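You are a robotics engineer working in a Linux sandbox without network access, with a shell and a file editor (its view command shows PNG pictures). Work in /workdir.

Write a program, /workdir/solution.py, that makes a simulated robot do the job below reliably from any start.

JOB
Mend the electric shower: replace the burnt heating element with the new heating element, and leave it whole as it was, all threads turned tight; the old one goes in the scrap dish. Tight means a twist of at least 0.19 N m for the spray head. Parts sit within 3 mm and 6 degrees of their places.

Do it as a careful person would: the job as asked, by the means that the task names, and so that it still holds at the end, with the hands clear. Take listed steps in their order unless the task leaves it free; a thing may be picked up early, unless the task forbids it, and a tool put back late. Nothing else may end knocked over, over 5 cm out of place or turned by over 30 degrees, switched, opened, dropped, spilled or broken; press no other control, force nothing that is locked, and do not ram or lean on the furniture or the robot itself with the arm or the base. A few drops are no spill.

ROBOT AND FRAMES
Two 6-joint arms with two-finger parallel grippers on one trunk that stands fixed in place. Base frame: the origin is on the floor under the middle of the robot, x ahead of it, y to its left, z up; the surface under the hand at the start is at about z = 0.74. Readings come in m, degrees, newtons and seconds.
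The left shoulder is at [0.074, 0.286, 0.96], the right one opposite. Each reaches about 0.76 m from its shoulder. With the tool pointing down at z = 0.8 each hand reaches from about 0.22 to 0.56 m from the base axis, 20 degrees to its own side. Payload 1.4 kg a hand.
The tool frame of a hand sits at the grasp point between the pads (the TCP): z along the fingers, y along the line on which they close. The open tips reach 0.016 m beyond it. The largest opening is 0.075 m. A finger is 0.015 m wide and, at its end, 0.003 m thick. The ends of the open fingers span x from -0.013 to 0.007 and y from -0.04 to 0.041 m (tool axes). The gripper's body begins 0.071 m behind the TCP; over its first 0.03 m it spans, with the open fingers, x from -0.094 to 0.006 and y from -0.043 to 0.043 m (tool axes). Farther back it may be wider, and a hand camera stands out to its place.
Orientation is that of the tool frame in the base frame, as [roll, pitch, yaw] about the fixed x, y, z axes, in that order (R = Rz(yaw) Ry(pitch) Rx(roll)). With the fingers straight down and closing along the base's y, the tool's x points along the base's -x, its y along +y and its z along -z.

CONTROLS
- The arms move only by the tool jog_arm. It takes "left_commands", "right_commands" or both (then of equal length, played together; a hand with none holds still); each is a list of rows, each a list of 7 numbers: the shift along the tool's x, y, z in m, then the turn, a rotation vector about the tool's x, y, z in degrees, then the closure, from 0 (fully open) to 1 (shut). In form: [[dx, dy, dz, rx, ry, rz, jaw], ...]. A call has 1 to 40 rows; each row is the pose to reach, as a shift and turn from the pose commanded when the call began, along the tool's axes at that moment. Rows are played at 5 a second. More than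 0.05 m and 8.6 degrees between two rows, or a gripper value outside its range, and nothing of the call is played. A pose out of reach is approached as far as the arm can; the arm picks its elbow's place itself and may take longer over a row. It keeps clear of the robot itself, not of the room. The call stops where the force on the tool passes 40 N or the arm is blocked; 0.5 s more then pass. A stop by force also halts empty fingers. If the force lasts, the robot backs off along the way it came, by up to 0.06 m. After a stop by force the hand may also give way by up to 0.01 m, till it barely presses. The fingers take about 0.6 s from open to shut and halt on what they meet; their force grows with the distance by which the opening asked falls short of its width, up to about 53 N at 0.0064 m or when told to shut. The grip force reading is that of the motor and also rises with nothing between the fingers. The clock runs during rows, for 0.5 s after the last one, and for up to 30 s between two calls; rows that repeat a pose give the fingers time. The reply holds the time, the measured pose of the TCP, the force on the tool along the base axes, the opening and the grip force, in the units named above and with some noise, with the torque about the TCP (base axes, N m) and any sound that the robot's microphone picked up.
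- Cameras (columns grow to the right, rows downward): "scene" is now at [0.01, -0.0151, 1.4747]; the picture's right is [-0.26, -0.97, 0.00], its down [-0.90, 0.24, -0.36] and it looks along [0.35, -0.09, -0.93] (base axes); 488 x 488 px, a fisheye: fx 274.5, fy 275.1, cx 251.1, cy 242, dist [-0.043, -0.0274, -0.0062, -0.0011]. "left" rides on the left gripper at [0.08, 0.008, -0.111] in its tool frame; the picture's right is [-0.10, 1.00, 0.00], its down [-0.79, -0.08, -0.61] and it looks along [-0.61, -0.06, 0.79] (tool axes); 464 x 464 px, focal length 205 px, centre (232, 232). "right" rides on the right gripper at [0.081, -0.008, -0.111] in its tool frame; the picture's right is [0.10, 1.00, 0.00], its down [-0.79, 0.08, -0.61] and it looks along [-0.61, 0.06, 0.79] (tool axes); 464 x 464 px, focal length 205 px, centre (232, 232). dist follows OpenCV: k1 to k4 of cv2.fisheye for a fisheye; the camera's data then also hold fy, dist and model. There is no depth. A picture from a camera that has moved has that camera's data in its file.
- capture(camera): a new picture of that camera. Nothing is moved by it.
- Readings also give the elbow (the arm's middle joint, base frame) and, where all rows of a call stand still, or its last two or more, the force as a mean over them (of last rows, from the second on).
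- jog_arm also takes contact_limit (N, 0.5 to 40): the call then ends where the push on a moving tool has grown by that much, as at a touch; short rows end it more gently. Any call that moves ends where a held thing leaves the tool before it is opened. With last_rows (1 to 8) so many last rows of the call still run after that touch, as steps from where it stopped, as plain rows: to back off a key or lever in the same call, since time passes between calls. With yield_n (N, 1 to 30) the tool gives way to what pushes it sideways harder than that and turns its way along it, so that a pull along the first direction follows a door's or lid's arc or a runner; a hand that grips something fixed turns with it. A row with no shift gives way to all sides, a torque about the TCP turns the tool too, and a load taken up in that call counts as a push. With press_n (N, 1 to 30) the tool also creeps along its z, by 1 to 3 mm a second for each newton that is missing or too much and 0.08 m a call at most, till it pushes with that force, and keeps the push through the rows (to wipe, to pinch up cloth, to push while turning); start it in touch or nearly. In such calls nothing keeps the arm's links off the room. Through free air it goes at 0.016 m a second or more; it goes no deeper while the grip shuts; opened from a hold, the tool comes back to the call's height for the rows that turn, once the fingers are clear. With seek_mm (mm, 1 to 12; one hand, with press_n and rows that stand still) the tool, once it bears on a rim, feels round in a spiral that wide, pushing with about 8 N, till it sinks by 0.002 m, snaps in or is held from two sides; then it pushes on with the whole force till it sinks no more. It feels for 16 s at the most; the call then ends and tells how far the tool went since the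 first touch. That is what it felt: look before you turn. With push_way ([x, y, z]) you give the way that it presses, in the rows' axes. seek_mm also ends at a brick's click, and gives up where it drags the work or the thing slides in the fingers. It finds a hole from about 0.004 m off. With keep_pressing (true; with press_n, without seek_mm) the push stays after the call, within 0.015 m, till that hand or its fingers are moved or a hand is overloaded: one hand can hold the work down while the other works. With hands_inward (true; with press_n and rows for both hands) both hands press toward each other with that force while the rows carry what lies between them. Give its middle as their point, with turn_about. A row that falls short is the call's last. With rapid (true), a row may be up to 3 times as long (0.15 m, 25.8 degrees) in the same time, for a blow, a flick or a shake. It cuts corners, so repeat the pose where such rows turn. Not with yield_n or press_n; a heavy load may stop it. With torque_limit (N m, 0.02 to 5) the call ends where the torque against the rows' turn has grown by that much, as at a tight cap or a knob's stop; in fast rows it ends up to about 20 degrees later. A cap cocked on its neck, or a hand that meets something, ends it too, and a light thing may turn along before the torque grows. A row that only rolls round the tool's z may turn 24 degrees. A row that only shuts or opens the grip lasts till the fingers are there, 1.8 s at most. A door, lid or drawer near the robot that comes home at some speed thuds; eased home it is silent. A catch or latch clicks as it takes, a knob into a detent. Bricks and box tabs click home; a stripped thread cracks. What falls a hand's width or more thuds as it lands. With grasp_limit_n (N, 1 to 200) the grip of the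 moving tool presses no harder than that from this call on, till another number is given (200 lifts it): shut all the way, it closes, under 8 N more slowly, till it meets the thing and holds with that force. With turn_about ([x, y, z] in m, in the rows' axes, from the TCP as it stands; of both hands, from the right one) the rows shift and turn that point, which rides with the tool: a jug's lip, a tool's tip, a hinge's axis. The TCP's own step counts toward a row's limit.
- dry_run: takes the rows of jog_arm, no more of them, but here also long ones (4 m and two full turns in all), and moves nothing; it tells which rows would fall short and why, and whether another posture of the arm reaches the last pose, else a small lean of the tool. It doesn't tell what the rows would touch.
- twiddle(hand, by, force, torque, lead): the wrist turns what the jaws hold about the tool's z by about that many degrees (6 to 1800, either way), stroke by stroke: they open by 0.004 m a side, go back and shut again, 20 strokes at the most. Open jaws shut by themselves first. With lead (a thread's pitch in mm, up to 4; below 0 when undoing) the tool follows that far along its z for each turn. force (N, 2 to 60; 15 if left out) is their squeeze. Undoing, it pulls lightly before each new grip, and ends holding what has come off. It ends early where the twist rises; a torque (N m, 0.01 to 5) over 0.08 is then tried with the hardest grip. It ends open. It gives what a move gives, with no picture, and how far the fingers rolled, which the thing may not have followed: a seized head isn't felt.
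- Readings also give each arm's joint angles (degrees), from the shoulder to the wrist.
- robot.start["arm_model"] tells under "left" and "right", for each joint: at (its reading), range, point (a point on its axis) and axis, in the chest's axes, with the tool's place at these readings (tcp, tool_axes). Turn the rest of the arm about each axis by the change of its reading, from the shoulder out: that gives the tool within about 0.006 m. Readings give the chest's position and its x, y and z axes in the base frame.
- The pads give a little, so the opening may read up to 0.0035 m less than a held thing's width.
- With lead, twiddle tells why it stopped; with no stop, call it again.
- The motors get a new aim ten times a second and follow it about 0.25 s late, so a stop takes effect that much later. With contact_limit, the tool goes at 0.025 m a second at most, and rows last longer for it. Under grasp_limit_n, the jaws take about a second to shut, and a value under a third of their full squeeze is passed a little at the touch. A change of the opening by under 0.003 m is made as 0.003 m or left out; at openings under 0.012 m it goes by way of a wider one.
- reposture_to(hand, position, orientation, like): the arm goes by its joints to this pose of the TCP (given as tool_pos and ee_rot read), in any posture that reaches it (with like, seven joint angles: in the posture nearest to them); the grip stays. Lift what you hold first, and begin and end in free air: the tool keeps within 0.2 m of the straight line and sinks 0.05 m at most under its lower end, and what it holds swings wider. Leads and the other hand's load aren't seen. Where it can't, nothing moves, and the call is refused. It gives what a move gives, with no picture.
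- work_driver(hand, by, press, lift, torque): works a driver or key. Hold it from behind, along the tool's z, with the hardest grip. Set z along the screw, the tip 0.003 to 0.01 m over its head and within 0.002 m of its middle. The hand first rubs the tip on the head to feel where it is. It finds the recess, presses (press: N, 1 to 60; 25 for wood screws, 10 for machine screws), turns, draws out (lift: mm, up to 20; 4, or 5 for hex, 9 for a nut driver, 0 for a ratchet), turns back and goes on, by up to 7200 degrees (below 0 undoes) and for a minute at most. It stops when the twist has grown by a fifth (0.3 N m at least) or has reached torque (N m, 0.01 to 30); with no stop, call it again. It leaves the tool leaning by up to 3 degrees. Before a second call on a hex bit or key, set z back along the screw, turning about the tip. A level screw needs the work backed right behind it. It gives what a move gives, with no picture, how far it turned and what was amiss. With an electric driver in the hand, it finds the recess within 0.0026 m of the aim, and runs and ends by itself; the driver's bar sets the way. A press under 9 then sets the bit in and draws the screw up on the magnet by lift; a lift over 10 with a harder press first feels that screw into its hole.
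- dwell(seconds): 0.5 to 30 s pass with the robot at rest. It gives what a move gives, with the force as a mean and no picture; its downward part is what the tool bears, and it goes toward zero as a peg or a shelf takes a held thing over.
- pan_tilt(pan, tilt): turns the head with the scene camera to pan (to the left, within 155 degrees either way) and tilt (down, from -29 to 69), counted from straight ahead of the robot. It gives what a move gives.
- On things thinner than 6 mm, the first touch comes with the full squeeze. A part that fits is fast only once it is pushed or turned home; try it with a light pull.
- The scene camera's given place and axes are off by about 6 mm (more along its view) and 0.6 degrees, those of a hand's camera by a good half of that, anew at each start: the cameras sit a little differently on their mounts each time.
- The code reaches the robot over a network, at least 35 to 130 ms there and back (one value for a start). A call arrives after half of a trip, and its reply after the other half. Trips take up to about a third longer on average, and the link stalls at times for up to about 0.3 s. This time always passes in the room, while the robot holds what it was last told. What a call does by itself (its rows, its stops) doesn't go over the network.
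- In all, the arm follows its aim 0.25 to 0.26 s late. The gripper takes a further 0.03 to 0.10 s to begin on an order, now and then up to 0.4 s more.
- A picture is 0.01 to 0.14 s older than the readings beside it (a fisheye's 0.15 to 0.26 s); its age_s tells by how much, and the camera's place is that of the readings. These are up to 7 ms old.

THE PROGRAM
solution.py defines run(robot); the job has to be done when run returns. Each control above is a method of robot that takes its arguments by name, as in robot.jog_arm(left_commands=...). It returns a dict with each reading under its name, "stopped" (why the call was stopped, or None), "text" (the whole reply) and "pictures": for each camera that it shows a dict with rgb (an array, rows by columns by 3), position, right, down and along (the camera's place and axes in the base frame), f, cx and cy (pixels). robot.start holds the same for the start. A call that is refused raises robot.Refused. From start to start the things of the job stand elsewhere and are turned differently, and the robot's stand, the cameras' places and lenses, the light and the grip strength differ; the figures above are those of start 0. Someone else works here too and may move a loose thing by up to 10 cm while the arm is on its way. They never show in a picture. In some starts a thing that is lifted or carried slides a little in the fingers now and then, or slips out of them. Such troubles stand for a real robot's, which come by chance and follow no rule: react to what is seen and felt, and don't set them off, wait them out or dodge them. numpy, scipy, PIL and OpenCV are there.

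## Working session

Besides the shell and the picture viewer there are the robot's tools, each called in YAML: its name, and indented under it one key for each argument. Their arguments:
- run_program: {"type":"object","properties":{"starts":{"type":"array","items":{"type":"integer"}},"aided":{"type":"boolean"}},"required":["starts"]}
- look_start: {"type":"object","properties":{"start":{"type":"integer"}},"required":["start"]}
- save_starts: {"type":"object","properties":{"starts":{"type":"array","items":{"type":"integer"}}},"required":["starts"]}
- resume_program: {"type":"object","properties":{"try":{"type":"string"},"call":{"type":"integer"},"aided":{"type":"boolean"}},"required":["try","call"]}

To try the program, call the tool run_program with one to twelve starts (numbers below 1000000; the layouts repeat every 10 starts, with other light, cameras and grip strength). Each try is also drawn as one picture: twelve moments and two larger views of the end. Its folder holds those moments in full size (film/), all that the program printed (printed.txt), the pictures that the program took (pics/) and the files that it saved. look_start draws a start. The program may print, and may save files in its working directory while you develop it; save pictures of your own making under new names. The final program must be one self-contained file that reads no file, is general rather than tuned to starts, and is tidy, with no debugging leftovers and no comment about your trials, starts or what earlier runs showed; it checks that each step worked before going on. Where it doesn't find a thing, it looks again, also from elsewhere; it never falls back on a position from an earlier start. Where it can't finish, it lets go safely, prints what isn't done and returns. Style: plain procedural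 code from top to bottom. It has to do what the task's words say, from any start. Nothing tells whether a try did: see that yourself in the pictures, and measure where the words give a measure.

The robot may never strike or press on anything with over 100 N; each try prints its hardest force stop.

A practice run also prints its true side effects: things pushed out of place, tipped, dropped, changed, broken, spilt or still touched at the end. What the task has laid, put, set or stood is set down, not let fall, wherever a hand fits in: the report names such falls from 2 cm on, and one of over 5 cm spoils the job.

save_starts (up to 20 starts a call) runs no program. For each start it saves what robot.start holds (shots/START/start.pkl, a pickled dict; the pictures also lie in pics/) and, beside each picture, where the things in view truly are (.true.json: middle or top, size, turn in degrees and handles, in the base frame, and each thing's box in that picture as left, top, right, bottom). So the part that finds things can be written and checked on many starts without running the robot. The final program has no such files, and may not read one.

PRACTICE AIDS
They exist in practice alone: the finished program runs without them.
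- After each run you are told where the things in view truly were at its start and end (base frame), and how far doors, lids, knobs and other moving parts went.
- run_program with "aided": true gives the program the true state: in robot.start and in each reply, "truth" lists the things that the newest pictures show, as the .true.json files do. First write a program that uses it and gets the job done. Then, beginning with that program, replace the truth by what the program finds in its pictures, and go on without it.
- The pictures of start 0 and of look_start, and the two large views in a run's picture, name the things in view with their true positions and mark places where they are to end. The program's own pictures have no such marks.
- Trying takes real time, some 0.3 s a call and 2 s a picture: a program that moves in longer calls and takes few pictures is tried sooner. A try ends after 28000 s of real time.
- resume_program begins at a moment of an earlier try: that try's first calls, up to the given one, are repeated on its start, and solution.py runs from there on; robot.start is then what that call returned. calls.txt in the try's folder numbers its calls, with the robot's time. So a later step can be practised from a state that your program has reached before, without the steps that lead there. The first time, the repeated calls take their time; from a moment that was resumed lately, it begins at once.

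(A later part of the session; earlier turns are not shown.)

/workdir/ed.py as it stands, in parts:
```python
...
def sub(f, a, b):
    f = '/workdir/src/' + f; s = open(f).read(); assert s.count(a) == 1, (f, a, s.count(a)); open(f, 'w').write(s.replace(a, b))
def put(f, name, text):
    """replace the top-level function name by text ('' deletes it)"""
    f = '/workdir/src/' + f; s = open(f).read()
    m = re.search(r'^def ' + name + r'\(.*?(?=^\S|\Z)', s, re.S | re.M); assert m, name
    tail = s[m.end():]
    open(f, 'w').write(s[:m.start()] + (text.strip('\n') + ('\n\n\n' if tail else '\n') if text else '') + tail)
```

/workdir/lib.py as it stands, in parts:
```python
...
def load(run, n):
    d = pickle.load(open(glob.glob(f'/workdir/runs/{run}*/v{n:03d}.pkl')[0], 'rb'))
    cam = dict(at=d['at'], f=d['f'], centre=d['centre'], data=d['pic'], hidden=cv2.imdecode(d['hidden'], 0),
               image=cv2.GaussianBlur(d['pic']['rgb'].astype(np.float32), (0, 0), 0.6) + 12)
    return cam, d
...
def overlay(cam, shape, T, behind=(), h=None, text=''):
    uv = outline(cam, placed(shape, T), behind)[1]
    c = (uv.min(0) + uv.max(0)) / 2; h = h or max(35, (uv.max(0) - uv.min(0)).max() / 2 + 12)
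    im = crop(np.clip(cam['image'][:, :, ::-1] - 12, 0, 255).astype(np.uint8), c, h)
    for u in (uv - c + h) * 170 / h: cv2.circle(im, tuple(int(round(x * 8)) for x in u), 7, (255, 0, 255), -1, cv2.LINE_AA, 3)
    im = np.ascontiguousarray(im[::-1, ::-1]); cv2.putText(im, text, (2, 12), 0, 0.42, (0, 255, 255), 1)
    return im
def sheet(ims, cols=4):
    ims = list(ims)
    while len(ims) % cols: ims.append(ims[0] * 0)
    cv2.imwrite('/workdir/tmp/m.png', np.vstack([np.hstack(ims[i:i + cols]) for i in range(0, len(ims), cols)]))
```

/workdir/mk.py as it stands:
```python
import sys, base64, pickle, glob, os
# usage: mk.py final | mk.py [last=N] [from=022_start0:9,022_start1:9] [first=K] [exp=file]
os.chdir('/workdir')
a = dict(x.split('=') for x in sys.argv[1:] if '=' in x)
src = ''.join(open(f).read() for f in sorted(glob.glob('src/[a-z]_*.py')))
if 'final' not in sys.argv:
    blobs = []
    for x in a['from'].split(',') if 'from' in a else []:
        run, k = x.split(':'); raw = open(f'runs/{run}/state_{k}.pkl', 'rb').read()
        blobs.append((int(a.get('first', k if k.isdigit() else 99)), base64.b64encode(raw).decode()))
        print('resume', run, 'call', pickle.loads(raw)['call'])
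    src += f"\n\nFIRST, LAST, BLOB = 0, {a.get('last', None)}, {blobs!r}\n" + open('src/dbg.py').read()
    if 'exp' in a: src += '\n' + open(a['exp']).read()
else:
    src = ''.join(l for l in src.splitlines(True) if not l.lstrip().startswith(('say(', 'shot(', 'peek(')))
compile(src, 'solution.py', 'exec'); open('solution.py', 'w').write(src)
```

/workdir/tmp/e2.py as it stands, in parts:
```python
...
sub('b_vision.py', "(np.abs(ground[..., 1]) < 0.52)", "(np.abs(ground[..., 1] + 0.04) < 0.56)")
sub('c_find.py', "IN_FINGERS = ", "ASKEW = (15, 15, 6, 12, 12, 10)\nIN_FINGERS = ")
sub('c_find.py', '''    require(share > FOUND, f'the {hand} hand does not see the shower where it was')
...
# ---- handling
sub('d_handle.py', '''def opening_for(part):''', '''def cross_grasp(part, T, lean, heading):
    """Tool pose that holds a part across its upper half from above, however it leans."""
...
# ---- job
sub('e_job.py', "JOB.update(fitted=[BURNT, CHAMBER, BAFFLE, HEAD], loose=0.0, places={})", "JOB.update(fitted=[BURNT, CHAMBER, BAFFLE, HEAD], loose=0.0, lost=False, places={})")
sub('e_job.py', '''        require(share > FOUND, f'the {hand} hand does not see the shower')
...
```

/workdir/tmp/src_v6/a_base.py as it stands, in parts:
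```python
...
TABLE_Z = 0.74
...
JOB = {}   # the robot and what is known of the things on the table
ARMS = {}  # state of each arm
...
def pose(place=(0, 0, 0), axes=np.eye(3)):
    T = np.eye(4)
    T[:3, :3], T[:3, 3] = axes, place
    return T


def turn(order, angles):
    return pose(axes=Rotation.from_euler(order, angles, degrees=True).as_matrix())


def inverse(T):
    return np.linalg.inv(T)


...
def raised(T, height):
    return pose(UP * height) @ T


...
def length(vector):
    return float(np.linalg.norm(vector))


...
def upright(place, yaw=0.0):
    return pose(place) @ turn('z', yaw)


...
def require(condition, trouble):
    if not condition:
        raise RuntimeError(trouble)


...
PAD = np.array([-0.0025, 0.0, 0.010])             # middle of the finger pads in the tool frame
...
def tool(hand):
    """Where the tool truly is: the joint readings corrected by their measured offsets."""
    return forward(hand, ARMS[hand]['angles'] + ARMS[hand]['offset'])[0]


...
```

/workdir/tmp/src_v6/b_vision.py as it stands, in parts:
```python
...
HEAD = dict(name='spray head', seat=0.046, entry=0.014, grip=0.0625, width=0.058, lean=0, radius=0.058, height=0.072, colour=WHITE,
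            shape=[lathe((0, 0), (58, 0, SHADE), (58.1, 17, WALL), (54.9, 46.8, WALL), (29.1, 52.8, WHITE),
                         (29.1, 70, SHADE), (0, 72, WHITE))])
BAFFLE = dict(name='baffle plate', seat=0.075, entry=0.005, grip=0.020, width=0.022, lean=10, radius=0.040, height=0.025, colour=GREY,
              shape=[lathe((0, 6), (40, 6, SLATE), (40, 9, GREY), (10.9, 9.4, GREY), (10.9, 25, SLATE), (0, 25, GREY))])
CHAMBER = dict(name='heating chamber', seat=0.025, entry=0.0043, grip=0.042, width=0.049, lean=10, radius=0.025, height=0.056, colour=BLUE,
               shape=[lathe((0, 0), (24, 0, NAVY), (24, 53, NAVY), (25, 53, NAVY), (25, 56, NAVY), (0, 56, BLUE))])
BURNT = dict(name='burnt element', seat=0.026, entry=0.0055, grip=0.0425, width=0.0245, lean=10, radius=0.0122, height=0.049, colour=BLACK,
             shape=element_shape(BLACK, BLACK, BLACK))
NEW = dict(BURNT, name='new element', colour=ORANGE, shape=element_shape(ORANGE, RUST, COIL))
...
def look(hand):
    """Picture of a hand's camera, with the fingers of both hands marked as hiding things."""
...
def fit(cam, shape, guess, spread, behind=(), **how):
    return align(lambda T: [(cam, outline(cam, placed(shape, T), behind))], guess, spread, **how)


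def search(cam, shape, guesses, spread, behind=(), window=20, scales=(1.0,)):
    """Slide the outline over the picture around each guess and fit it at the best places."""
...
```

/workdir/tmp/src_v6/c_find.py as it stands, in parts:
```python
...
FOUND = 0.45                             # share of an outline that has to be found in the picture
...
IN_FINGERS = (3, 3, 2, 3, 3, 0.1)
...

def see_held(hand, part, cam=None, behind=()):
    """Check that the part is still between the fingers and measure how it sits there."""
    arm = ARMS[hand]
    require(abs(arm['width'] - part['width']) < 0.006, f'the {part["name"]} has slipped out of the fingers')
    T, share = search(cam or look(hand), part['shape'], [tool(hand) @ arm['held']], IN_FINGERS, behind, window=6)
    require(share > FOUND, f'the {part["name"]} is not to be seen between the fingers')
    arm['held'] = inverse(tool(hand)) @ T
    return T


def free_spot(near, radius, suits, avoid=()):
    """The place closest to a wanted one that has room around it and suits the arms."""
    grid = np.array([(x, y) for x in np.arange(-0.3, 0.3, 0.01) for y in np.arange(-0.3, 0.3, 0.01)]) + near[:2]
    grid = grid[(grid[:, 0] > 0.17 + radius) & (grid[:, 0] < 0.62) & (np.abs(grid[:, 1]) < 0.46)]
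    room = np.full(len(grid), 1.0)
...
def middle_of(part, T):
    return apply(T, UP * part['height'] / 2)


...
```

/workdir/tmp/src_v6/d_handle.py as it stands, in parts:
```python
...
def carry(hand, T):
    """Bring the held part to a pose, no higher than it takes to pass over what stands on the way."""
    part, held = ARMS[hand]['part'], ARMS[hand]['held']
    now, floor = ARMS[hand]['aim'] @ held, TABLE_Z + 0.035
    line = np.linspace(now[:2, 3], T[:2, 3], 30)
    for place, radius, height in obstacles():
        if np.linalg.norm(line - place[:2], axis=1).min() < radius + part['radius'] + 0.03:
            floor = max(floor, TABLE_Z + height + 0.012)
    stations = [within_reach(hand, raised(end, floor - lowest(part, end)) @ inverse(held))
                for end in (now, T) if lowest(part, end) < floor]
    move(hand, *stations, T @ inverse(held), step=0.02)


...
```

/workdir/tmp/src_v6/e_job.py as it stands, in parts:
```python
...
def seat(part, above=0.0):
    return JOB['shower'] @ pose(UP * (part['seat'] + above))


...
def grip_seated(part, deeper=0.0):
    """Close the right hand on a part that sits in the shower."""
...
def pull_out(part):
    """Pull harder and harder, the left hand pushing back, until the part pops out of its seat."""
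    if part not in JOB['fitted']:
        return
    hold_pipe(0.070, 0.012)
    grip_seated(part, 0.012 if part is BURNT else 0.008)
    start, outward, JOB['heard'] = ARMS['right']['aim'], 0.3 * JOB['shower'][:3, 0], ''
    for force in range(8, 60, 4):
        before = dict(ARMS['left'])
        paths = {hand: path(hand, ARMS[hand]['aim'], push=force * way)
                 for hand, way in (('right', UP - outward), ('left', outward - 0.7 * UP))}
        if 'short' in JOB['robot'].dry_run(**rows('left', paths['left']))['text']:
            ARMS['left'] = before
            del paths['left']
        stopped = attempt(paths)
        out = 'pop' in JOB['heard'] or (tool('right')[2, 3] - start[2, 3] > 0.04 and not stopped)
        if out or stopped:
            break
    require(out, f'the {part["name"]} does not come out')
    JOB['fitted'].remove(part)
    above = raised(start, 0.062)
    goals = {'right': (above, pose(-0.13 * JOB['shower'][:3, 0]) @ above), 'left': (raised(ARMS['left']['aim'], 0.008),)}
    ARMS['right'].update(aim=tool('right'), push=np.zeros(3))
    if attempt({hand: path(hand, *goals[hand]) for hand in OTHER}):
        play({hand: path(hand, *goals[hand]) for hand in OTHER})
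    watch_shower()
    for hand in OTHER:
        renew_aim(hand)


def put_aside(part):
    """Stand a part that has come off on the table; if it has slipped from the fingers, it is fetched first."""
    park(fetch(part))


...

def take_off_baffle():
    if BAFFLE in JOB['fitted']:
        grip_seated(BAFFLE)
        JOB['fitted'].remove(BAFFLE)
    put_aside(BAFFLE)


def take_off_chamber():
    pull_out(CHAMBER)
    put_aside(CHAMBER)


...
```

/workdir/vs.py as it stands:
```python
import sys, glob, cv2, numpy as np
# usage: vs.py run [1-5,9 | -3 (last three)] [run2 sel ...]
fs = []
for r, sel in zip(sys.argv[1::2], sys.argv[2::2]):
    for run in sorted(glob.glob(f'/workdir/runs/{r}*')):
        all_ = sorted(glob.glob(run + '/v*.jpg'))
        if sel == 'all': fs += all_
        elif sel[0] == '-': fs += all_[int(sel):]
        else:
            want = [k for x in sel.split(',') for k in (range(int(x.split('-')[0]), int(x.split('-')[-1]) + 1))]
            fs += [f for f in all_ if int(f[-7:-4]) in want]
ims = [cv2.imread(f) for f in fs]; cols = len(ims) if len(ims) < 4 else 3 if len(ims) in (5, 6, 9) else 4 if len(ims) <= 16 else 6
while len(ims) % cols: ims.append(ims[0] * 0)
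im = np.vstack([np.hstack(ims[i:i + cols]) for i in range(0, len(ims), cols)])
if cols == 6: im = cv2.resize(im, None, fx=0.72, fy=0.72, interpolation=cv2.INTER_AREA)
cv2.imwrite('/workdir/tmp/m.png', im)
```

```bash
cd /workdir; python3 - <<'E'
from ed import *
sub('d_handle.py',"floor = max(floor, TABLE_Z + height + 0.012)","floor = max(floor, TABLE_Z + height + 0.026)")
sub('d_handle.py',"no higher than it takes to pass over what stands on the way","just high enough to pass safely over what stands on the way")
put('e_job.py','take_off_baffle','''
def take_off_baffle():
    """The plate only lies on the chamber, so where the fingers miss it, it counts as loose and is looked for."""
    if BAFFLE in JOB['fitted']:
        JOB['last seen'][BAFFLE['name']] = seat(BAFFLE)[:3, 3]
        try:
            grip_seated(BAFFLE)
        finally:
            JOB['fitted'].remove(BAFFLE)
    put_aside(BAFFLE)
''')
E
python3 rep.py 050 | sed 's/v[0-9]*:spot_shower:0.[0-9]*//g; s/v[0-9]*:pins:0.00//' | cut -c1-220
awk '/^== 12 /,/^== 13 /' runs/050_start25/log.txt | grep -v "  dry" | sed 's/lag.*F\[/F[/; s/T\[.*\] w0/w0/; s/new heati[^|]*|//; s/| scrap.*//' | cut -c1-200 | head -24
```

```text
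050_start25 [2, 1, 1] hook ['9.8'] cross [] low    v91:see_shower:0.10 v92:see_shower:0.10  
    ! put on the spray head a move was stopped: stopped in row 8 (right hand): the held thing left the tool; the commanded pose is now the measured one
    ! put the shower back a move was stopped: stopped in row 13 (right hand): the held thing left the tool; the commanded pose is now the measured one
    ! put the shower back the right hand does not see the shower where it was
050_start29 [3, 1, 1] hook ['16.9', '9.9'] cross [] low    v87:see_shower:0.52 v88:see_shower:0.52
050_start30 [1, 1, 2] hook ['13.2', '11.9'] cross [] low   
    ! put on the spray head a move was stopped: stopped in row 5 (right hand): the held thing left the tool; the commanded pose is now the measured one
050_start31 [0, 0, 0] hook [] cross [] low  
    ! take off the baffle plate the fingers missed the baffle plate
    ! take off the baffle plate the fingers missed the baffle plate
    ! take off the baffle plate the fingers missed the baffle plate
    ! take off the baffle plate the fingers missed the baffle plate
050_start32 [3, 1, 1] hook ['10.7'] cross [] low   
050_start33 [5, 1, 2] hook ['11.2'] cross [] low    v54:see_loose:0.19
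050_start34 [3, 2, 1] hook ['10.8'] cross ['[0.3 2.9 1.3]'] low   
050_start35 [3, 1, 1] hook ['12.2'] cross [] low   
050_start36 [1, 1, 1] hook ['10.3'] cross ['[0.9 6.2 1.2]'] low   
050_start37 [6, 1, 1] hook ['12.2'] cross [] low   
050_start38 [2, 1, 1] hook ['10.1'] cross ['[ -2.3 -16.7  -0.2]'] low   
050_start39 [1, 2, 1] hook ['12.1'] cross [] low   
== 12 call 277 t=400.9 electric  [0.371, -0.015, 0.77] y-71.0 t0 [0.74, 0.8] | baffle pl [0.377, -0.032, 0.828] y-71.0 t0 [0.815, 0.84] |  heating c [0.377, -0.032, 0.793] y-70.0 t0 [0.765, 0.821] | s
  #280 t403 fetch/pick_up/jaws r n1 p[372.2 -32.3 883.8] F[-0.7, -0.7, -0.6] w0.0747 
  #281 t405 fetch/pick_up/travel r n8 p[ 317.5 -258.2  855.7] F[0.1, 0.4, 1.7] w0.0747 
v70 fetch/pick_up/see_loose share 0.74 [ 320.7 -266.6  738.6] yaw97.6 tilt[ 0.3 -0. ]
v71 pick_up/see_loose/improved share 0.74 [ 320.7 -266.6  738.5] yaw97.6 tilt[ 0.3 -0. ]
v72 pick_up/see_loose/improved share 0.74 [ 320.7 -266.6  738.6] yaw97.6 tilt[ 0.3 -0. ]
  #283 t407 fetch/pick_up/settle r n2 p[ 319.5 -258.7  830.4] F[0.7, 0.4, 0.9] w0.0747 
  #284 t408 fetch/pick_up/settle r n2 p[ 318.1 -260.8  828.1] F[-0.4, -0.4, 0.2] w0.0747 
  #285 t409 fit_part/fetch/pick_up r n1 p[ 317.6 -259.6  811.9] F[-2.0, -1.5, 0.7] w0.0747 
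  #286 t410 close_on/grip/jaws r n1 p[ 318.2 -260.3  811.9] F[0.0, -0.1, 1.7] w0.0555 
  #287 t412 fetch/pick_up/lift r n3 p[ 316.5 -260.9  841.9] F[0.0, 0.1, -2.0] w0.0555 
v73 fetch/pick_up/see_held share 0.70 [ 318.4 -267.4  768.5] yaw97.6 tilt[0.8 0.1]
   lean 0.10678584561315602 62.57315037757076
  #289 t414 fit_part/hook_on_head/carry r n9 p[ 406.4 -198.6  885.8] F[0.0, 0.5, -0.2] w0.0 stopped in row 8 (right hand): the held thing left the tool; the commanded pose is now the measured one
TROUBLE put on the spray head a move was stopped: stopped in row 8 (right hand): the held thing left the tool; the commanded pose is now the measured one
  #290 t415 get_clear/relax l n1 p[241.9 328.4 978.8] F[-0.3, -0.1, -0.6] w0.0747 
  #290 t415 get_clear/relax r n1 p[ 406.  -198.   885.6] F[-2.5, -0.6, -0.4] w0.0 
  #291 t416 get_clear/jaws r n1 p[ 406.  -198.9  885.7] F[-0.2, -0.7, 0.6] w0.0251 
  #292 t418 get_clear r n3 p[ 404.8 -198.8  913.7] F[-0.4, 0.4, -2.1] w0.0251 
  #293 t418 get_clear/jaws l n1 p[241.9 328.4 978.8] F[0.1, 0.8, 1.0] w0.0747 
  #294 t419 get_clear/lift r n1 p[ 405.3 -198.9  913.5] F[0.0, 0.1, -0.5] w0.0251 
  #295 t420 get_clear/renew_aim r n0 p[ 406.1 -199.   915.1] F[-2.3, -0.9, -2.1] w0.0251 
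  #296 t421 get_clear/lift l n1 p[241.9 328.4 978.8] F[0.3, -0.4, 0.1] w0.0747 
== 12r2 call 296 t=421.0 electric  [0.371, -0.015, 0.77] y-71.0 t0 [0.74, 0.8] | baffle pl [0.377, -0.032, 0.828] y-71.0 t0 [0.815, 0.84] |  heating c [0.377, -0.032, 0.793] y-70.0 t0 [0.765, 0.821] |
```

```bash
cd /workdir; python3 mk.py; rm -rf runs/0[0-3]*/pics
```

```text
(no output)
```

run_program:
  starts: [31,40,41,42,43,44,45,46,47,48,49,51]
  aided: true

```text
start 31: the program ran to its end; ended at 608 s after 416 calls; force stops 0; side effects: none; picture: runs/051_start31/film.png
truly, at the start (base frame, m): electric shower middle [0.499, -0.131, 0.77], turned -97.0 degrees; new heating element middle [0.526, -0.285, 0.752], turned -91.0 degrees; spray head middle [0.497, -0.148, 0.822], turned -97.0 degrees; scrap dish top [0.508, 0.172, 0.744], turned -88.0 degrees; card holder middle [0.457, -0.311, 0.747], turned -88.0 degrees; scrap dish middle [0.508, 0.172, 0.752], turned -88.0 degrees
truly, at the end (base frame, m): electric shower middle [0.494, -0.132, 0.77], turned -97.0 degrees; spray head middle [0.492, -0.15, 0.822], turned 18.0 degrees; burnt heating element middle [0.515, 0.179, 0.757], turned -46.0 degrees; scrap dish top [0.508, 0.172, 0.744], turned -88.0 degrees; card holder middle [0.457, -0.311, 0.747], turned -88.0 degrees; scrap dish middle [0.508, 0.172, 0.752], turned -88.0 degrees
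truly, parts that move: kitchen light switch slides from 0 (shut) to 4 (open) mm: -0 at the start, -0 to -0 on the way, -0 at the end
Trouble in the step "take off the spray head": a move was stopped: stopped in row 6 (right hand): the held thing left the tool; the commanded pose is now the measured one
The shower is mended.

start 40: the program ran to its end; ended at 587 s after 392 calls; force stops 0; side effects: none; picture: runs/051_start40/film.png
truly, at the start (base frame, m): electric shower middle [0.537, -0.132, 0.77], turned -80.0 degrees; new heating element middle [0.512, -0.335, 0.771], turned -67.0 degrees; spray head middle [0.54, -0.15, 0.822], turned -80.0 degrees; scrap dish top [0.483, 0.173, 0.744], turned -76.0 degrees; card holder middle [0.512, -0.335, 0.747], turned -67.0 degrees; scrap dish middle [0.483, 0.173, 0.752], turned -76.0 degrees
truly, at the end (base frame, m): electric shower middle [0.53, -0.133, 0.77], turned -80.0 degrees; spray head middle [0.533, -0.15, 0.822], turned -3.0 degrees; burnt heating element middle [0.485, 0.182, 0.757], turned -44.0 degrees; scrap dish top [0.483, 0.173, 0.744], turned -76.0 degrees; card holder middle [0.51, -0.335, 0.747], turned -67.0 degrees; scrap dish middle [0.483, 0.173, 0.752], turned -76.0 degrees
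truly, parts that move: kitchen light switch slides from 0 (shut) to 4 (open) mm: -0 at the start, -0 to -0 on the way, -0 at the end
The shower is mended.

start 41: the program ran to its end; ended at 587 s after 393 calls; force stops 0; side effects: none; picture: runs/051_start41/film.png
truly, at the start (base frame, m): electric shower middle [0.499, -0.131, 0.77], turned -97.0 degrees; new heating element middle [0.526, -0.285, 0.752], turned -91.0 degrees; spray head middle [0.497, -0.148, 0.822], turned -97.0 degrees; scrap dish top [0.508, 0.172, 0.744], turned -88.0 degrees; card holder middle [0.457, -0.311, 0.747], turned -88.0 degrees; scrap dish middle [0.508, 0.172, 0.752], turned -88.0 degrees
truly, at the end (base frame, m): electric shower middle [0.496, -0.131, 0.77], turned -96.0 degrees; spray head middle [0.494, -0.148, 0.822], turned -22.0 degrees; burnt heating element middle [0.503, 0.182, 0.757], turned -51.0 degrees; scrap dish top [0.508, 0.172, 0.744], turned -88.0 degrees; card holder middle [0.457, -0.311, 0.747], turned -88.0 degrees; scrap dish middle [0.508, 0.172, 0.752], turned -88.0 degrees
The shower is mended.

start 42: the program ran to its end; ended at 535 s after 363 calls; force stops 0; side effects: none; picture: runs/051_start42/film.png
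truly, at the start (base frame, m): electric shower middle [0.514, -0.123, 0.77], turned -72.0 degrees; new heating element middle [0.494, -0.371, 0.771], turned -103.0 degrees; spray head middle [0.52, -0.14, 0.822], turned -72.0 degrees; scrap dish top [0.525, 0.112, 0.744], turned -111.0 degrees; card holder middle [0.494, -0.371, 0.747], turned -103.0 degrees; scrap dish middle [0.525, 0.112, 0.752], turned -111.0 degrees
truly, at the end (base frame, m): electric shower middle [0.509, -0.126, 0.77], turned -72.0 degrees; spray head middle [0.515, -0.143, 0.822], turned 2.0 degrees; burnt heating element middle [0.517, 0.107, 0.757], turned -48.0 degrees; scrap dish top [0.524, 0.112, 0.744], turned -111.0 degrees; card holder middle [0.492, -0.371, 0.747], turned -103.0 degrees; scrap dish middle [0.524, 0.112, 0.752], turned -111.0 degrees
truly, parts that move: kitchen light switch slides from 0 (shut) to 4 (open) mm: -0 at the start, -0 to -0 on the way, -0 at the end
The shower is mended.

start 43: the program ran to its end; ended at 586 s after 384 calls; force stops 0; side effects: none; picture: runs/051_start43/film.png
truly, at the start (base frame, m): electric shower middle [0.504, -0.083, 0.77], turned -94.0 degrees; new heating element middle [0.464, -0.263, 0.771], turned -89.0 degrees; spray head middle [0.503, -0.101, 0.822], turned -94.0 degrees; scrap dish top [0.486, 0.239, 0.744], turned -64.0 degrees; card holder middle [0.464, -0.263, 0.747], turned -89.0 degrees; scrap dish middle [0.486, 0.239, 0.752], turned -64.0 degrees
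truly, at the end (base frame, m): electric shower middle [0.498, -0.084, 0.77], turned -94.0 degrees; spray head middle [0.497, -0.101, 0.822], turned -20.0 degrees; burnt heating element middle [0.487, 0.249, 0.757], turned -44.0 degrees; scrap dish top [0.486, 0.239, 0.744], turned -64.0 degrees; card holder middle [0.462, -0.264, 0.747], turned -89.0 degrees; scrap dish middle [0.486, 0.239, 0.752], turned -64.0 degrees
truly, parts that move: kitchen light switch slides from 0 (shut) to 4 (open) mm: -0 at the start, -0 to -0 on the way, -0 at the end
The shower is mended.

start 44: the program ran to its end; ended at 594 s after 403 calls; force stops 0; side effects: none; picture: runs/051_start44/film.png
truly, at the start (base frame, m): electric shower middle [0.518, -0.066, 0.77], turned -108.0 degrees; new heating element middle [0.417, -0.336, 0.752], turned 77.0 degrees; spray head middle [0.513, -0.083, 0.822], turned -108.0 degrees; scrap dish top [0.476, 0.182, 0.744], turned -101.0 degrees; scrap dish middle [0.476, 0.182, 0.752], turned -101.0 degrees; card holder middle [0.51, -0.271, 0.747], turned -104.0 degrees
truly, at the end (base frame, m): electric shower middle [0.512, -0.068, 0.77], turned -107.0 degrees; spray head middle [0.507, -0.085, 0.822], turned -33.0 degrees; burnt heating element middle [0.476, 0.191, 0.757], turned -45.0 degrees; scrap dish top [0.476, 0.182, 0.744], turned -101.0 degrees; scrap dish middle [0.476, 0.182, 0.752], turned -101.0 degrees; card holder middle [0.51, -0.271, 0.747], turned -104.0 degrees
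The shower is mended.

start 45: the program ran to its end; ended at 538 s after 360 calls; force stops 0; side effects: none; picture: runs/051_start45/film.png
truly, at the start (base frame, m): electric shower middle [0.493, -0.101, 0.77], turned -110.0 degrees; new heating element middle [0.497, -0.357, 0.771], turned -100.0 degrees; spray head middle [0.487, -0.117, 0.822], turned -110.0 degrees; scrap dish top [0.505, 0.119, 0.744], turned -93.0 degrees; card holder middle [0.497, -0.357, 0.747], turned -100.0 degrees; scrap dish middle [0.505, 0.119, 0.752], turned -93.0 degrees
truly, at the end (base frame, m): electric shower middle [0.489, -0.101, 0.77], turned -109.0 degrees; spray head middle [0.483, -0.118, 0.822], turned -37.0 degrees; burnt heating element middle [0.509, 0.128, 0.757], turned -47.0 degrees; scrap dish top [0.505, 0.119, 0.744], turned -93.0 degrees; card holder middle [0.495, -0.357, 0.747], turned -100.0 degrees; scrap dish middle [0.505, 0.119, 0.752], turned -93.0 degrees
truly, parts that move: kitchen light switch slides from 0 (shut) to 4 (open) mm: -0 at the start, -0 to -0 on the way, -0 at the end
The shower is mended.

start 46: the program ran to its end; ended at 662 s after 451 calls; force stops 0; side effects: none; picture: runs/051_start46/film.png
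truly, at the start (base frame, m): electric shower middle [0.502, 0.048, 0.77], turned -88.0 degrees; new heating element middle [0.549, -0.175, 0.752], turned 57.0 degrees; spray head middle [0.502, 0.03, 0.822], turned -88.0 degrees; scrap dish top [0.475, 0.285, 0.744], turned -84.0 degrees; card holder middle [0.443, -0.194, 0.747], turned -93.0 degrees; scrap dish middle [0.475, 0.285, 0.752], turned -84.0 degrees
truly, at the end (base frame, m): electric shower middle [0.499, 0.046, 0.77], turned -88.0 degrees; spray head middle [0.5, 0.029, 0.822], turned -13.0 degrees; burnt heating element middle [0.464, 0.285, 0.757], turned -92.0 degrees; scrap dish top [0.475, 0.285, 0.744], turned -84.0 degrees; scrap dish middle [0.475, 0.285, 0.752], turned -84.0 degrees; card holder middle [0.443, -0.194, 0.747], turned -93.0 degrees
truly, parts that move: kitchen light switch slides from 0 (shut) to 4 (open) mm: -0 at the start, -0 to -0 on the way, -0 at the end
The shower is mended.

start 47: the program ran to its end; ended at 261 s after 170 calls; force stops 0; side effects: none; picture: runs/051_start47/film.png
truly, at the start (base frame, m): electric shower middle [0.508, -0.085, 0.77], turned -103.0 degrees; new heating element middle [0.488, -0.265, 0.771], turned -115.0 degrees; spray head middle [0.505, -0.102, 0.822], turned -103.0 degrees; scrap dish top [0.482, 0.206, 0.744], turned -78.0 degrees; card holder middle [0.488, -0.265, 0.747], turned -115.0 degrees; scrap dish middle [0.482, 0.206, 0.752], turned -78.0 degrees
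truly, at the end (base frame, m): electric shower middle [0.368, -0.019, 0.77], turned -72.0 degrees; baffle plate middle [0.355, -0.415, 0.752], turned -111.0 degrees; new heating element middle [0.488, -0.265, 0.771], turned -115.0 degrees; heating chamber middle [0.391, -0.181, 0.768], turned -72.0 degrees; spray head middle [0.323, -0.265, 0.776], turned -8.0 degrees; burnt heating element middle [0.374, -0.036, 0.791], turned -72.0 degrees; scrap dish top [0.482, 0.206, 0.744], turned -78.0 degrees; card holder middle [0.488, -0.265, 0.747], turned -115.0 degrees; scrap dish middle [0.482, 0.206, 0.752], turned -78.0 degrees
truly, parts that move: kitchen light switch slides from 0 (shut) to 4 (open) mm: -0 at the start, -0 to -0 on the way, -0 at the end
Trouble in the step "take off the heating chamber": the heating chamber is not to be seen between the fingers
Trouble in the step "take off the heating chamber": the heating chamber is not to be seen between the fingers
Trouble in the step "take off the heating chamber": the heating chamber is not to be seen between the fingers
Trouble in the step "take off the heating chamber": the heating chamber is not to be seen between the fingers
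Not done: take off the heating chamber, pull out the burnt element, lay the burnt element in the dish, fit the new element, fit the heating chamber, fit the baffle plate, put on the spray head, screw the spray head tight, put the shower back, take the hands away

start 48: the program ran to its end; ended at 660 s after 436 calls; force stops 0; side effects: none; picture: runs/051_start48/film.png
truly, at the start (base frame, m): electric shower middle [0.503, -0.029, 0.77], turned -105.0 degrees; new heating element middle [0.361, -0.157, 0.752], turned -30.0 degrees; spray head middle [0.498, -0.047, 0.822], turned -105.0 degrees; scrap dish top [0.479, 0.195, 0.744], turned -90.0 degrees; card holder middle [0.501, -0.256, 0.747], turned -87.0 degrees; scrap dish middle [0.479, 0.195, 0.752], turned -90.0 degrees
truly, at the end (base frame, m): electric shower middle [0.491, -0.032, 0.77], turned -104.0 degrees; spray head middle [0.487, -0.049, 0.822], turned -32.0 degrees; burnt heating element middle [0.477, 0.187, 0.757], turned -40.0 degrees; scrap dish top [0.479, 0.195, 0.744], turned -90.0 degrees; card holder middle [0.501, -0.256, 0.747], turned -87.0 degrees; scrap dish middle [0.479, 0.195, 0.752], turned -90.0 degrees
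truly, parts that move: kitchen light switch slides from 0 (shut) to 4 (open) mm: -0 at the start, -0 to -0 on the way, -0 at the end
Trouble in the step "put the shower back": a move was stopped: stopped in row 11 (right hand): the held thing left the tool; the commanded pose is now the measured one
Trouble in the step "put the shower back": the right hand does not see the shower where it was
The shower is mended.

start 49: the program ran to its end; ended at 589 s after 405 calls; force stops 0; side effects: none; picture: runs/051_start49/film.png
truly, at the start (base frame, m): electric shower middle [0.513, -0.078, 0.77], turned -102.0 degrees; new heating element middle [0.473, -0.317, 0.771], turned -67.0 degrees; spray head middle [0.509, -0.095, 0.822], turned -102.0 degrees; scrap dish top [0.505, 0.179, 0.744], turned -69.0 degrees; card holder middle [0.473, -0.317, 0.747], turned -67.0 degrees; scrap dish middle [0.505, 0.179, 0.752], turned -69.0 degrees
truly, at the end (base frame, m): electric shower middle [0.513, -0.08, 0.77], turned -101.0 degrees; spray head middle [0.51, -0.098, 0.822], turned -27.0 degrees; burnt heating element middle [0.51, 0.192, 0.757], turned -49.0 degrees; scrap dish top [0.505, 0.179, 0.744], turned -69.0 degrees; card holder middle [0.47, -0.318, 0.747], turned -67.0 degrees; scrap dish middle [0.505, 0.179, 0.752], turned -69.0 degrees
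truly, parts that move: kitchen light switch slides from 0 (shut) to 4 (open) mm: -0 at the start, -0 to -0 on the way, -0 at the end
Trouble in the step "fit the heating chamber": the fingers missed the heating chamber
The shower is mended.

start 51: the program ran to its end; ended at 587 s after 408 calls; force stops 0; side effects: none; picture: runs/051_start51/film.png
truly, at the start (base frame, m): electric shower middle [0.499, -0.131, 0.77], turned -97.0 degrees; new heating element middle [0.526, -0.285, 0.752], turned -91.0 degrees; spray head middle [0.497, -0.148, 0.822], turned -97.0 degrees; scrap dish top [0.508, 0.172, 0.744], turned -88.0 degrees; card holder middle [0.457, -0.311, 0.747], turned -88.0 degrees; scrap dish middle [0.508, 0.172, 0.752], turned -88.0 degrees
truly, at the end (base frame, m): electric shower middle [0.496, -0.132, 0.77], turned -96.0 degrees; spray head middle [0.494, -0.15, 0.822], turned -23.0 degrees; burnt heating element middle [0.51, 0.184, 0.757], turned -47.0 degrees; scrap dish top [0.508, 0.172, 0.744], turned -88.0 degrees; card holder middle [0.457, -0.311, 0.747], turned -88.0 degrees; scrap dish middle [0.508, 0.172, 0.752], turned -88.0 degrees
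The shower is mended.
```

```bash
cd /workdir; awk '/^== 6 /,/^== 6r3 /' runs/051_start47/log.txt | grep -v "  dry" | sed 's/lag.*F\[/F[/; s/T\[.*\] w0/w0/; s/new heati[^|]*|//; s/| scrap.*//' | cut -c1-220 | tail -32; python3 vs.py 051_start47 -8
```

```text
  #130 t213 take_off_chamber/pull_out r n2 p[377.  -40.  812.6] F[0.8, 3.4, -6.5] w0.0486 
  #132 t214 take_off_chamber/pull_out l n2 p[358.2  40.3 747.3] F[1.0, -4.1, 10.4] w0.0259 
  #132 t214 take_off_chamber/pull_out r n2 p[377.7 -40.7 813.6] F[0.3, 5.7, -10.9] w0.0486 
  #134 t215 take_off_chamber/pull_out l n2 p[357.6  40.9 745.9] F[2.0, -6.0, 12.1] w0.0259 
  #134 t215 take_off_chamber/pull_out r n2 p[377.6 -41.8 813.9] F[-3.7, 5.1, -13.9] w0.0486 
  #136 t217 take_off_chamber/pull_out l n2 p[356.3  43.1 743.4] F[0.5, -4.5, 14.7] w0.0259 heard: pop
  #136 t217 take_off_chamber/pull_out r n2 p[398.8 -43.7 858.8] F[-2.8, 0.1, -1.7] w0.0493 heard: pop
  #137 t219 take_off_chamber/pull_out l n7 p[353.5  39.8 750.5] F[-0.6, 0.6, 0.2] w0.0256 
  #137 t219 take_off_chamber/pull_out r n7 p[ 403.4 -164.9  869.7] F[3.2, 1.8, -0.1] w0.0493 
  #138 t220 pull_out/watch_shower/jaws l n1 p[356.7  36.9 755.6] F[1.6, 0.4, -0.7] w0.0742 
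  #139 t222 pull_out/watch_shower/travel l n8 p[350.  108.4 871.4] F[-0.9, 1.2, -0.1] w0.0742 
   lean 9.867585380450334 36.20685200528566
  #140 t224 park/set_down/carry r n5 p[ 429.  -174.   804.9] F[-0.5, -0.5, 0.9] w0.0493 
v21 park/set_down/see_held share 0.37 [ 416.  -179.3  754.5] yaw108.4 tilt[2.2 1. ]
TROUBLE take off the heating chamber the heating chamber is not to be seen between the fingers
  #142 t225 get_clear/relax l n1 p[349.8 109.4 871.9] F[-0.3, -0.1, -0.6] w0.0742 
  #142 t225 get_clear/relax r n1 p[ 427.9 -173.9  804.9] F[0.2, 0.2, -0.1] w0.0493 
  #143 t226 get_clear/jaws l n1 p[349.8 109.5 871.9] F[-0.6, 0.9, -0.9] w0.0742 
  #144 t227 get_clear l n3 p[344.6 128.7 892.5] F[-0.2, -1.2, -0.8] w0.0742 
  #145 t229 get_clear/lift r n7 p[ 426.6 -173.9  896.8] F[-0.1, -0.1, -1.5] w0.0493 
  #146 t230 get_clear/lift l n1 p[345.9 128.3 894.9] F[-0.2, 0.6, -0.9] w0.0742 
== 6r2 call 146 t=229.7 electric  [0.368, -0.019, 0.77] y-72.0 t0 [0.74, 0.8] |  heating c [0.419, -0.176, 0.875] y-82.0 t35 [0.836, 0.913] | spray hea [0.323, -0.265, 0.776] y-8.0 t0 [0.74, 0.812] | burnt hea [0.374, -0
   lean 9.867585380450334 36.20685200528566
  #147 t232 park/set_down/carry r n6 p[ 429.  -173.6  805.2] F[0.8, -0.3, 0.3] w0.0493 
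v22 park/set_down/see_held share 0.37 [ 416.2 -178.9  754.7] yaw108.3 tilt[1.8 1. ]
TROUBLE take off the heating chamber the heating chamber is not to be seen between the fingers
  #149 t232 get_clear/relax l n1 p[344.8 128.2 894.7] F[0.4, -0.1, -0.2] w0.0742 
  #149 t232 get_clear/relax r n1 p[ 427.1 -172.8  806.5] F[0.2, 0.5, -1.0] w0.0493 
  #150 t233 get_clear/jaws l n1 p[344.8 128.1 894.7] F[-0.7, 0.0, -0.4] w0.0742 
  #151 t235 get_clear/lift r n7 p[ 428.  -173.6  897.3] F[-2.0, -0.4, -2.2] w0.0493 
  #152 t236 get_clear/lift l n1 p[344.9 128.1 895.1] F[1.2, 0.2, -0.2] w0.0742 
== 6r3 call 152 t=236.1 electric  [0.368, -0.019, 0.77] y-72.0 t0 [0.74, 0.8] |  heating c [0.42, -0.175, 0.876] y-82.0 t35 [0.837, 0.915] | spray hea [0.323, -0.265, 0.776] y-8.0 t0 [0.74, 0.812] | burnt hea [0.374, -0.
```

View /workdir/tmp/m.png

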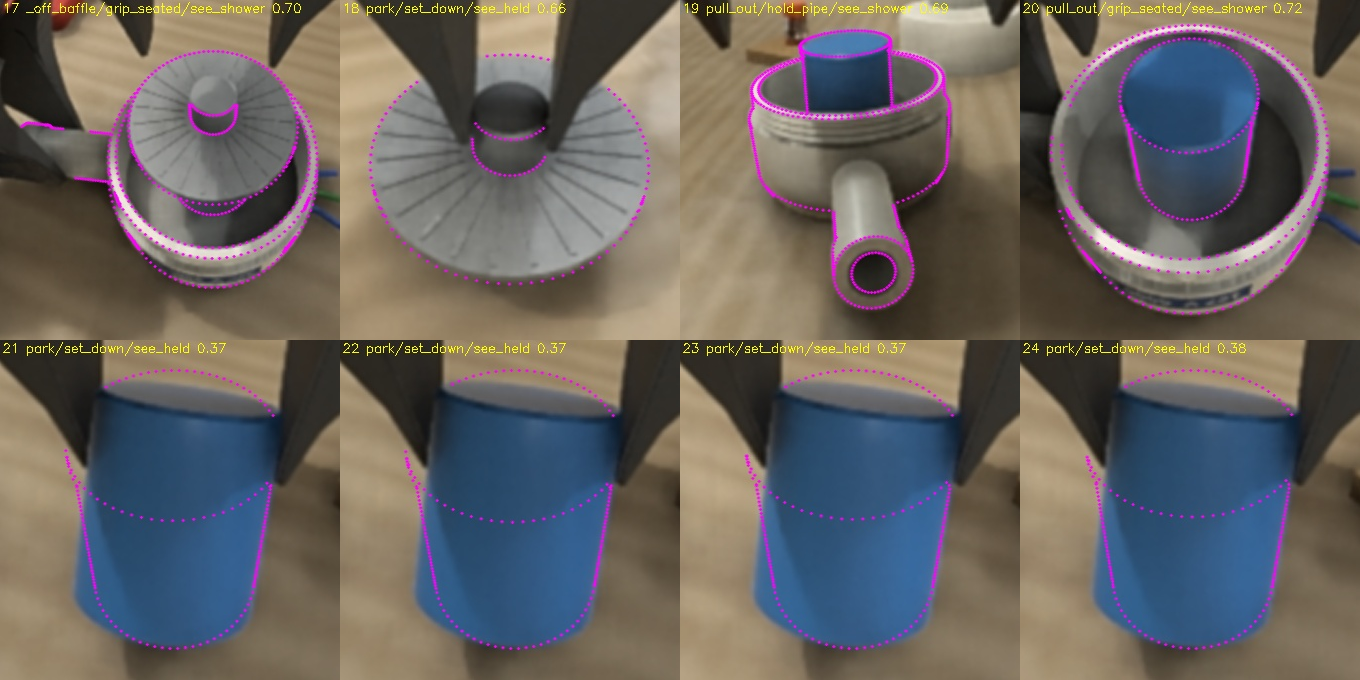

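```bash
cd /workdir; python3 - <<'E'
from ed import *
put('c_find.py','see_held','''
def see_held(hand, part, cam=None, behind=()):
    """Check that the part is still between the fingers and measure how it sits there; it may have swung about the pads."""
    arm, cam = ARMS[hand], cam or look(hand)
    require(abs(arm['width'] - part['width']) < 0.006, f'the {part["name"]} has slipped out of the fingers')
    T, share = search(cam, part['shape'], [tool(hand) @ arm['held']], IN_FINGERS, behind, window=6)
    if share < 0.7:
        swung = [tool(hand) @ pose(PAD) @ turn('y', angle) @ pose(-PAD) @ arm['held'] for angle in range(-60, 61, 12)]
        other, more = search(cam, part['shape'], swung, (5, 5, 5, 6, 6, 3), behind, window=10)
        T, share = (other, more) if more > share + 0.12 else (T, share)
    require(share > FOUND, f'the {part["name"]} is not to be seen between the fingers')
    arm['held'] = inverse(tool(hand)) @ T
    return T
''')
sub('e_job.py',"above = raised(start, 0.062)","above = raised(start, 0.072)")
E
cat > tmp/t2.py <<'E'
from lib import *
import collections
JOB['loose']=0; JOB['fitted']=[]; JOB['shower']=upright((2,2,0))
res=collections.defaultdict(list); ims=[]
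for f in [f for r in ('050','051') for f in sorted(glob.glob(f'/workdir/runs/{r}*/v*.pkl'))]:
    d=pickle.load(open(f,'rb'))
    if not d['tag'].endswith('see_held'): continue
    part=next((p for p in (HEAD,BAFFLE,CHAMBER,BURNT,NEW) if len(p['shape'][0]['colours'])==len(d['shape'][0]['colours']) and np.allclose(p['shape'][0]['colours'],d['shape'][0]['colours'])),None)
    cam,d=load(f.split('/')[-2],int(f[-7:-4])); H=min(d['tools'].values(),key=lambda H:length(H[:3,3]-middle_of(part,d['T'])))
    s=fit(cam,part['shape'],d['T'],IN_FINGERS,d['behind'],reaches=(1,))[1]
    if s>0.7: continue
    swung=[H@pose(PAD)@turn('y',a)@pose(-PAD)@inverse(H)@d['T'] for a in range(-60,61,12)]
    T,m=search(cam,part['shape'],swung,(5,5,5,6,6,3),d['behind'],window=10)
    res[part['name']].append(m-s)
    if m-s>0.07:
        print(f[14:25],f[-7:-4],d['tag'],part['name'],round(s,2),round(m,2),round(np.degrees(np.arccos(T[:3,2]@d['T'][:3,2]))))
        ims.append(overlay(cam,part['shape'],T,d['behind'],text=f'{f[22:25]} {s:.2f} {m:.2f}'))
for k,v in res.items(): print(k,len(v),np.round(np.percentile(v,[0,50,90,100]),2).tolist())
sheet(ims[:8])
E
python3 - < tmp/t2.py
```

```text
050_start25 036 fit_part/measure_pins/see_held new element 0.64 0.92 41
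050_start25 040 set_in/see_both/see_held new element 0.66 0.95 42
050_start25 042 set_in/see_both/see_held new element 0.67 0.91 47
050_start25 044 set_in/see_both/see_held new element 0.59 0.95 42
050_start25 046 set_in/see_both/see_held new element 0.63 0.91 44
050_start29 035 fetch/pick_up/see_held new element 0.55 0.89 51
050_start29 036 fit_part/measure_pins/see_held new element 0.55 0.93 42
050_start29 040 set_in/see_both/see_held new element 0.59 0.86 47
050_start29 042 set_in/see_both/see_held new element 0.56 0.95 43
050_start29 044 set_in/see_both/see_held new element 0.53 0.91 43
050_start29 046 set_in/see_both/see_held new element 0.52 0.93 43
050_start29 048 set_in/see_both/see_held new element 0.56 0.88 47
050_start32 034 fit_part/measure_pins/see_held new element 0.69 0.97 41
050_start32 038 set_in/see_both/see_held new element 0.7 0.93 41
050_start32 040 set_in/see_both/see_held new element 0.69 0.97 41
050_start32 042 set_in/see_both/see_held new element 0.65 0.93 41
050_start32 044 set_in/see_both/see_held new element 0.66 0.95 40
050_start32 046 set_in/see_both/see_held new element 0.64 0.94 42
050_start33 036 fit_part/measure_pins/see_held new element 0.69 0.95 41
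050_start33 042 set_in/see_both/see_held new element 0.67 0.96 41
050_start33 044 set_in/see_both/see_held new element 0.59 0.95 42
050_start33 046 set_in/see_both/see_held new element 0.63 0.96 41
050_start33 048 set_in/see_both/see_held new element 0.62 0.94 41
050_start33 050 set_in/see_both/see_held new element 0.64 0.94 41
050_start33 052 set_in/see_both/see_held new element 0.63 0.92 41
050_start34 038 fetch/hand_over/see_held new element 0.57 0.87 48
050_start34 045 set_in/see_both/see_held new element 0.68 0.9 36
050_start34 047 set_in/see_both/see_held new element 0.63 0.79 47
050_start34 049 set_in/see_both/see_held new element 0.66 0.93 38
050_start35 035 fetch/pick_up/see_held new element 0.65 0.9 50
050_start35 036 fit_part/measure_pins/see_held new element 0.64 0.93 42
050_start35 040 set_in/see_both/see_held new element 0.6 0.95 42
050_start35 042 set_in/see_both/see_held new element 0.63 0.92 46
050_start35 044 set_in/see_both/see_held new element 0.57 0.89 48
050_start35 046 set_in/see_both/see_held new element 0.61 0.9 46
050_start35 048 set_in/see_both/see_held new element 0.59 0.88 46
050_start36 051 fetch/hand_over/see_held new element 0.66 0.8 40
050_start36 058 set_in/see_both/see_held new element 0.69 0.81 38
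050_start36 060 set_in/see_both/see_held new element 0.69 0.88 50
050_start37 045 set_in/see_both/see_held new element 0.67 0.94 39
050_start37 047 set_in/see_both/see_held new element 0.69 0.95 40
050_start37 049 set_in/see_both/see_held new element 0.69 0.95 40
050_start37 051 set_in/see_both/see_held new element 0.66 0.92 37
050_start37 053 set_in/see_both/see_held new element 0.66 0.93 40
050_start38 045 fetch/hand_over/see_held new element 0.56 0.8 40
050_start38 046 fit_part/measure_pins/see_held new element 0.63 0.79 41
050_start39 035 fetch/pick_up/see_held new element 0.68 0.93 48
050_start39 036 fit_part/measure_pins/see_held new element 0.56 0.95 41
050_start39 040 set_in/see_both/see_held new element 0.66 0.94 41
050_start39 042 set_in/see_both/see_held new element 0.59 0.93 51
050_start39 044 set_in/see_both/see_held new element 0.59 0.88 43
051_start31 022 park/set_down/see_held spray head 0.55 0.69 4
051_start31 044 fetch/hand_over/see_held new element 0.6 0.83 41
051_start40 035 fetch/pick_up/see_held new element 0.61 0.96 40
051_start40 036 fit_part/measure_pins/see_held new element 0.53 0.94 40
051_start40 040 set_in/see_both/see_held new element 0.57 0.93 50
051_start40 042 set_in/see_both/see_held new element 0.58 0.94 42
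051_start40 044 set_in/see_both/see_held new element 0.53 0.93 43
051_start40 046 set_in/see_both/see_held new element 0.54 0.9 43
051_start40 048 set_in/see_both/see_held new element 0.56 0.9 44
051_start41 041 fetch/hand_over/see_held new element 0.51 0.76 49
051_start41 042 fit_part/measure_pins/see_held new element 0.63 0.76 48
051_start41 046 set_in/see_both/see_held new element 0.58 0.9 39
051_start41 048 set_in/see_both/see_held new element 0.59 0.91 40
051_start41 050 set_in/see_both/see_held new element 0.53 0.93 50
051_start41 052 set_in/see_both/see_held new element 0.54 0.88 40
051_start41 054 set_in/see_both/see_held new element 0.54 0.94 40
051_start41 056 set_in/see_both/see_held new element 0.56 0.87 50
051_start42 034 fetch/pick_up/see_held new element 0.7 0.95 48
051_start42 035 fit_part/measure_pins/see_held new element 0.67 0.96 41
051_start42 039 set_in/see_both/see_held new element 0.67 0.9 47
051_start42 041 set_in/see_both/see_held new element 0.65 0.91 46
051_start42 043 set_in/see_both/see_held new element 0.62 0.89 47
051_start43 034 fetch/pick_up/see_held new element 0.67 0.9 50
051_start43 035 fit_part/measure_pins/see_held new element 0.61 0.9 41
051_start43 039 set_in/see_both/see_held new element 0.62 0.95 41
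051_start43 041 set_in/see_both/see_held new element 0.62 0.96 50
051_start43 043 set_in/see_both/see_held new element 0.58 0.95 44
051_start43 045 set_in/see_both/see_held new element 0.56 0.93 48
051_start43 047 set_in/see_both/see_held new element 0.59 0.92 48
051_start43 049 set_in/see_both/see_held new element 0.6 0.93 48
051_start43 051 set_in/see_both/see_held new element 0.57 0.91 47
051_start44 036 fetch/hand_over/see_held new element 0.69 0.86 44
051_start44 039 fetch/hand_over/see_held new element 0.59 0.89 49
051_start44 040 fit_part/measure_pins/see_held new element 0.63 0.83 41
051_start44 044 set_in/see_both/see_held new element 0.63 0.96 49
051_start44 046 set_in/see_both/see_held new element 0.66 0.95 39
051_start44 048 set_in/see_both/see_held new element 0.62 0.94 47
051_start44 050 set_in/see_both/see_held new element 0.63 0.93 48
051_start44 052 set_in/see_both/see_held new element 0.62 0.95 39
051_start44 054 set_in/see_both/see_held new element 0.6 0.95 39
051_start44 056 set_in/see_both/see_held new element 0.63 0.95 40
051_start45 035 fetch/pick_up/see_held new element 0.7 0.88 47
051_start45 036 fit_part/measure_pins/see_held new element 0.62 0.93 43
051_start45 042 set_in/see_both/see_held new element 0.63 0.95 44
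051_start45 044 set_in/see_both/see_held new element 0.58 0.83 53
051_start45 046 set_in/see_both/see_held new element 0.6 0.87 48
051_start46 051 fetch/hand_over/see_held new element 0.6 0.9 47
051_start46 052 fit_part/measure_pins/see_held new element 0.64 0.74 38
051_start47 021 park/set_down/see_held heating chamber 0.37 0.59 26
051_start47 022 park/set_down/see_held heating chamber 0.37 0.6 27
051_start47 023 park/set_down/see_held heating chamber 0.37 0.58 27
051_start47 024 park/set_down/see_held heating chamber 0.38 0.6 26
051_start48 034 fetch/pick_up/see_held new element 0.62 0.86 29
051_start48 041 fetch/pick_up/see_held new element 0.61 0.89 41
051_start48 045 fetch/hand_over/see_held new element 0.62 0.76 41
051_start48 046 fit_part/measure_pins/see_held new element 0.69 0.79 49
051_start48 050 set_in/see_both/see_held new element 0.69 0.94 42
051_start48 054 set_in/see_both/see_held new element 0.63 0.91 49
051_start48 056 set_in/see_both/see_held new element 0.69 0.85 49
051_start49 035 fetch/pick_up/see_held new element 0.61 0.9 42
051_start49 036 fit_part/measure_pins/see_held new element 0.56 0.92 42
051_start49 040 set_in/see_both/see_held new element 0.61 0.95 41
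051_start49 042 set_in/see_both/see_held new element 0.58 0.96 42
051_start49 044 set_in/see_both/see_held new element 0.55 0.88 47
051_start49 046 set_in/see_both/see_held new element 0.57 0.89 47
051_start51 037 fetch/hand_over/see_held new element 0.61 0.79 40
spray head 26 [-0.0, 0.0, 0.0, 0.14]
baffle plate 75 [-0.01, 0.0, 0.01, 0.01]
new element 115 [-0.01, 0.29, 0.36, 0.41]
heating chamber 7 [-0.0, 0.21, 0.23, 0.23]
```

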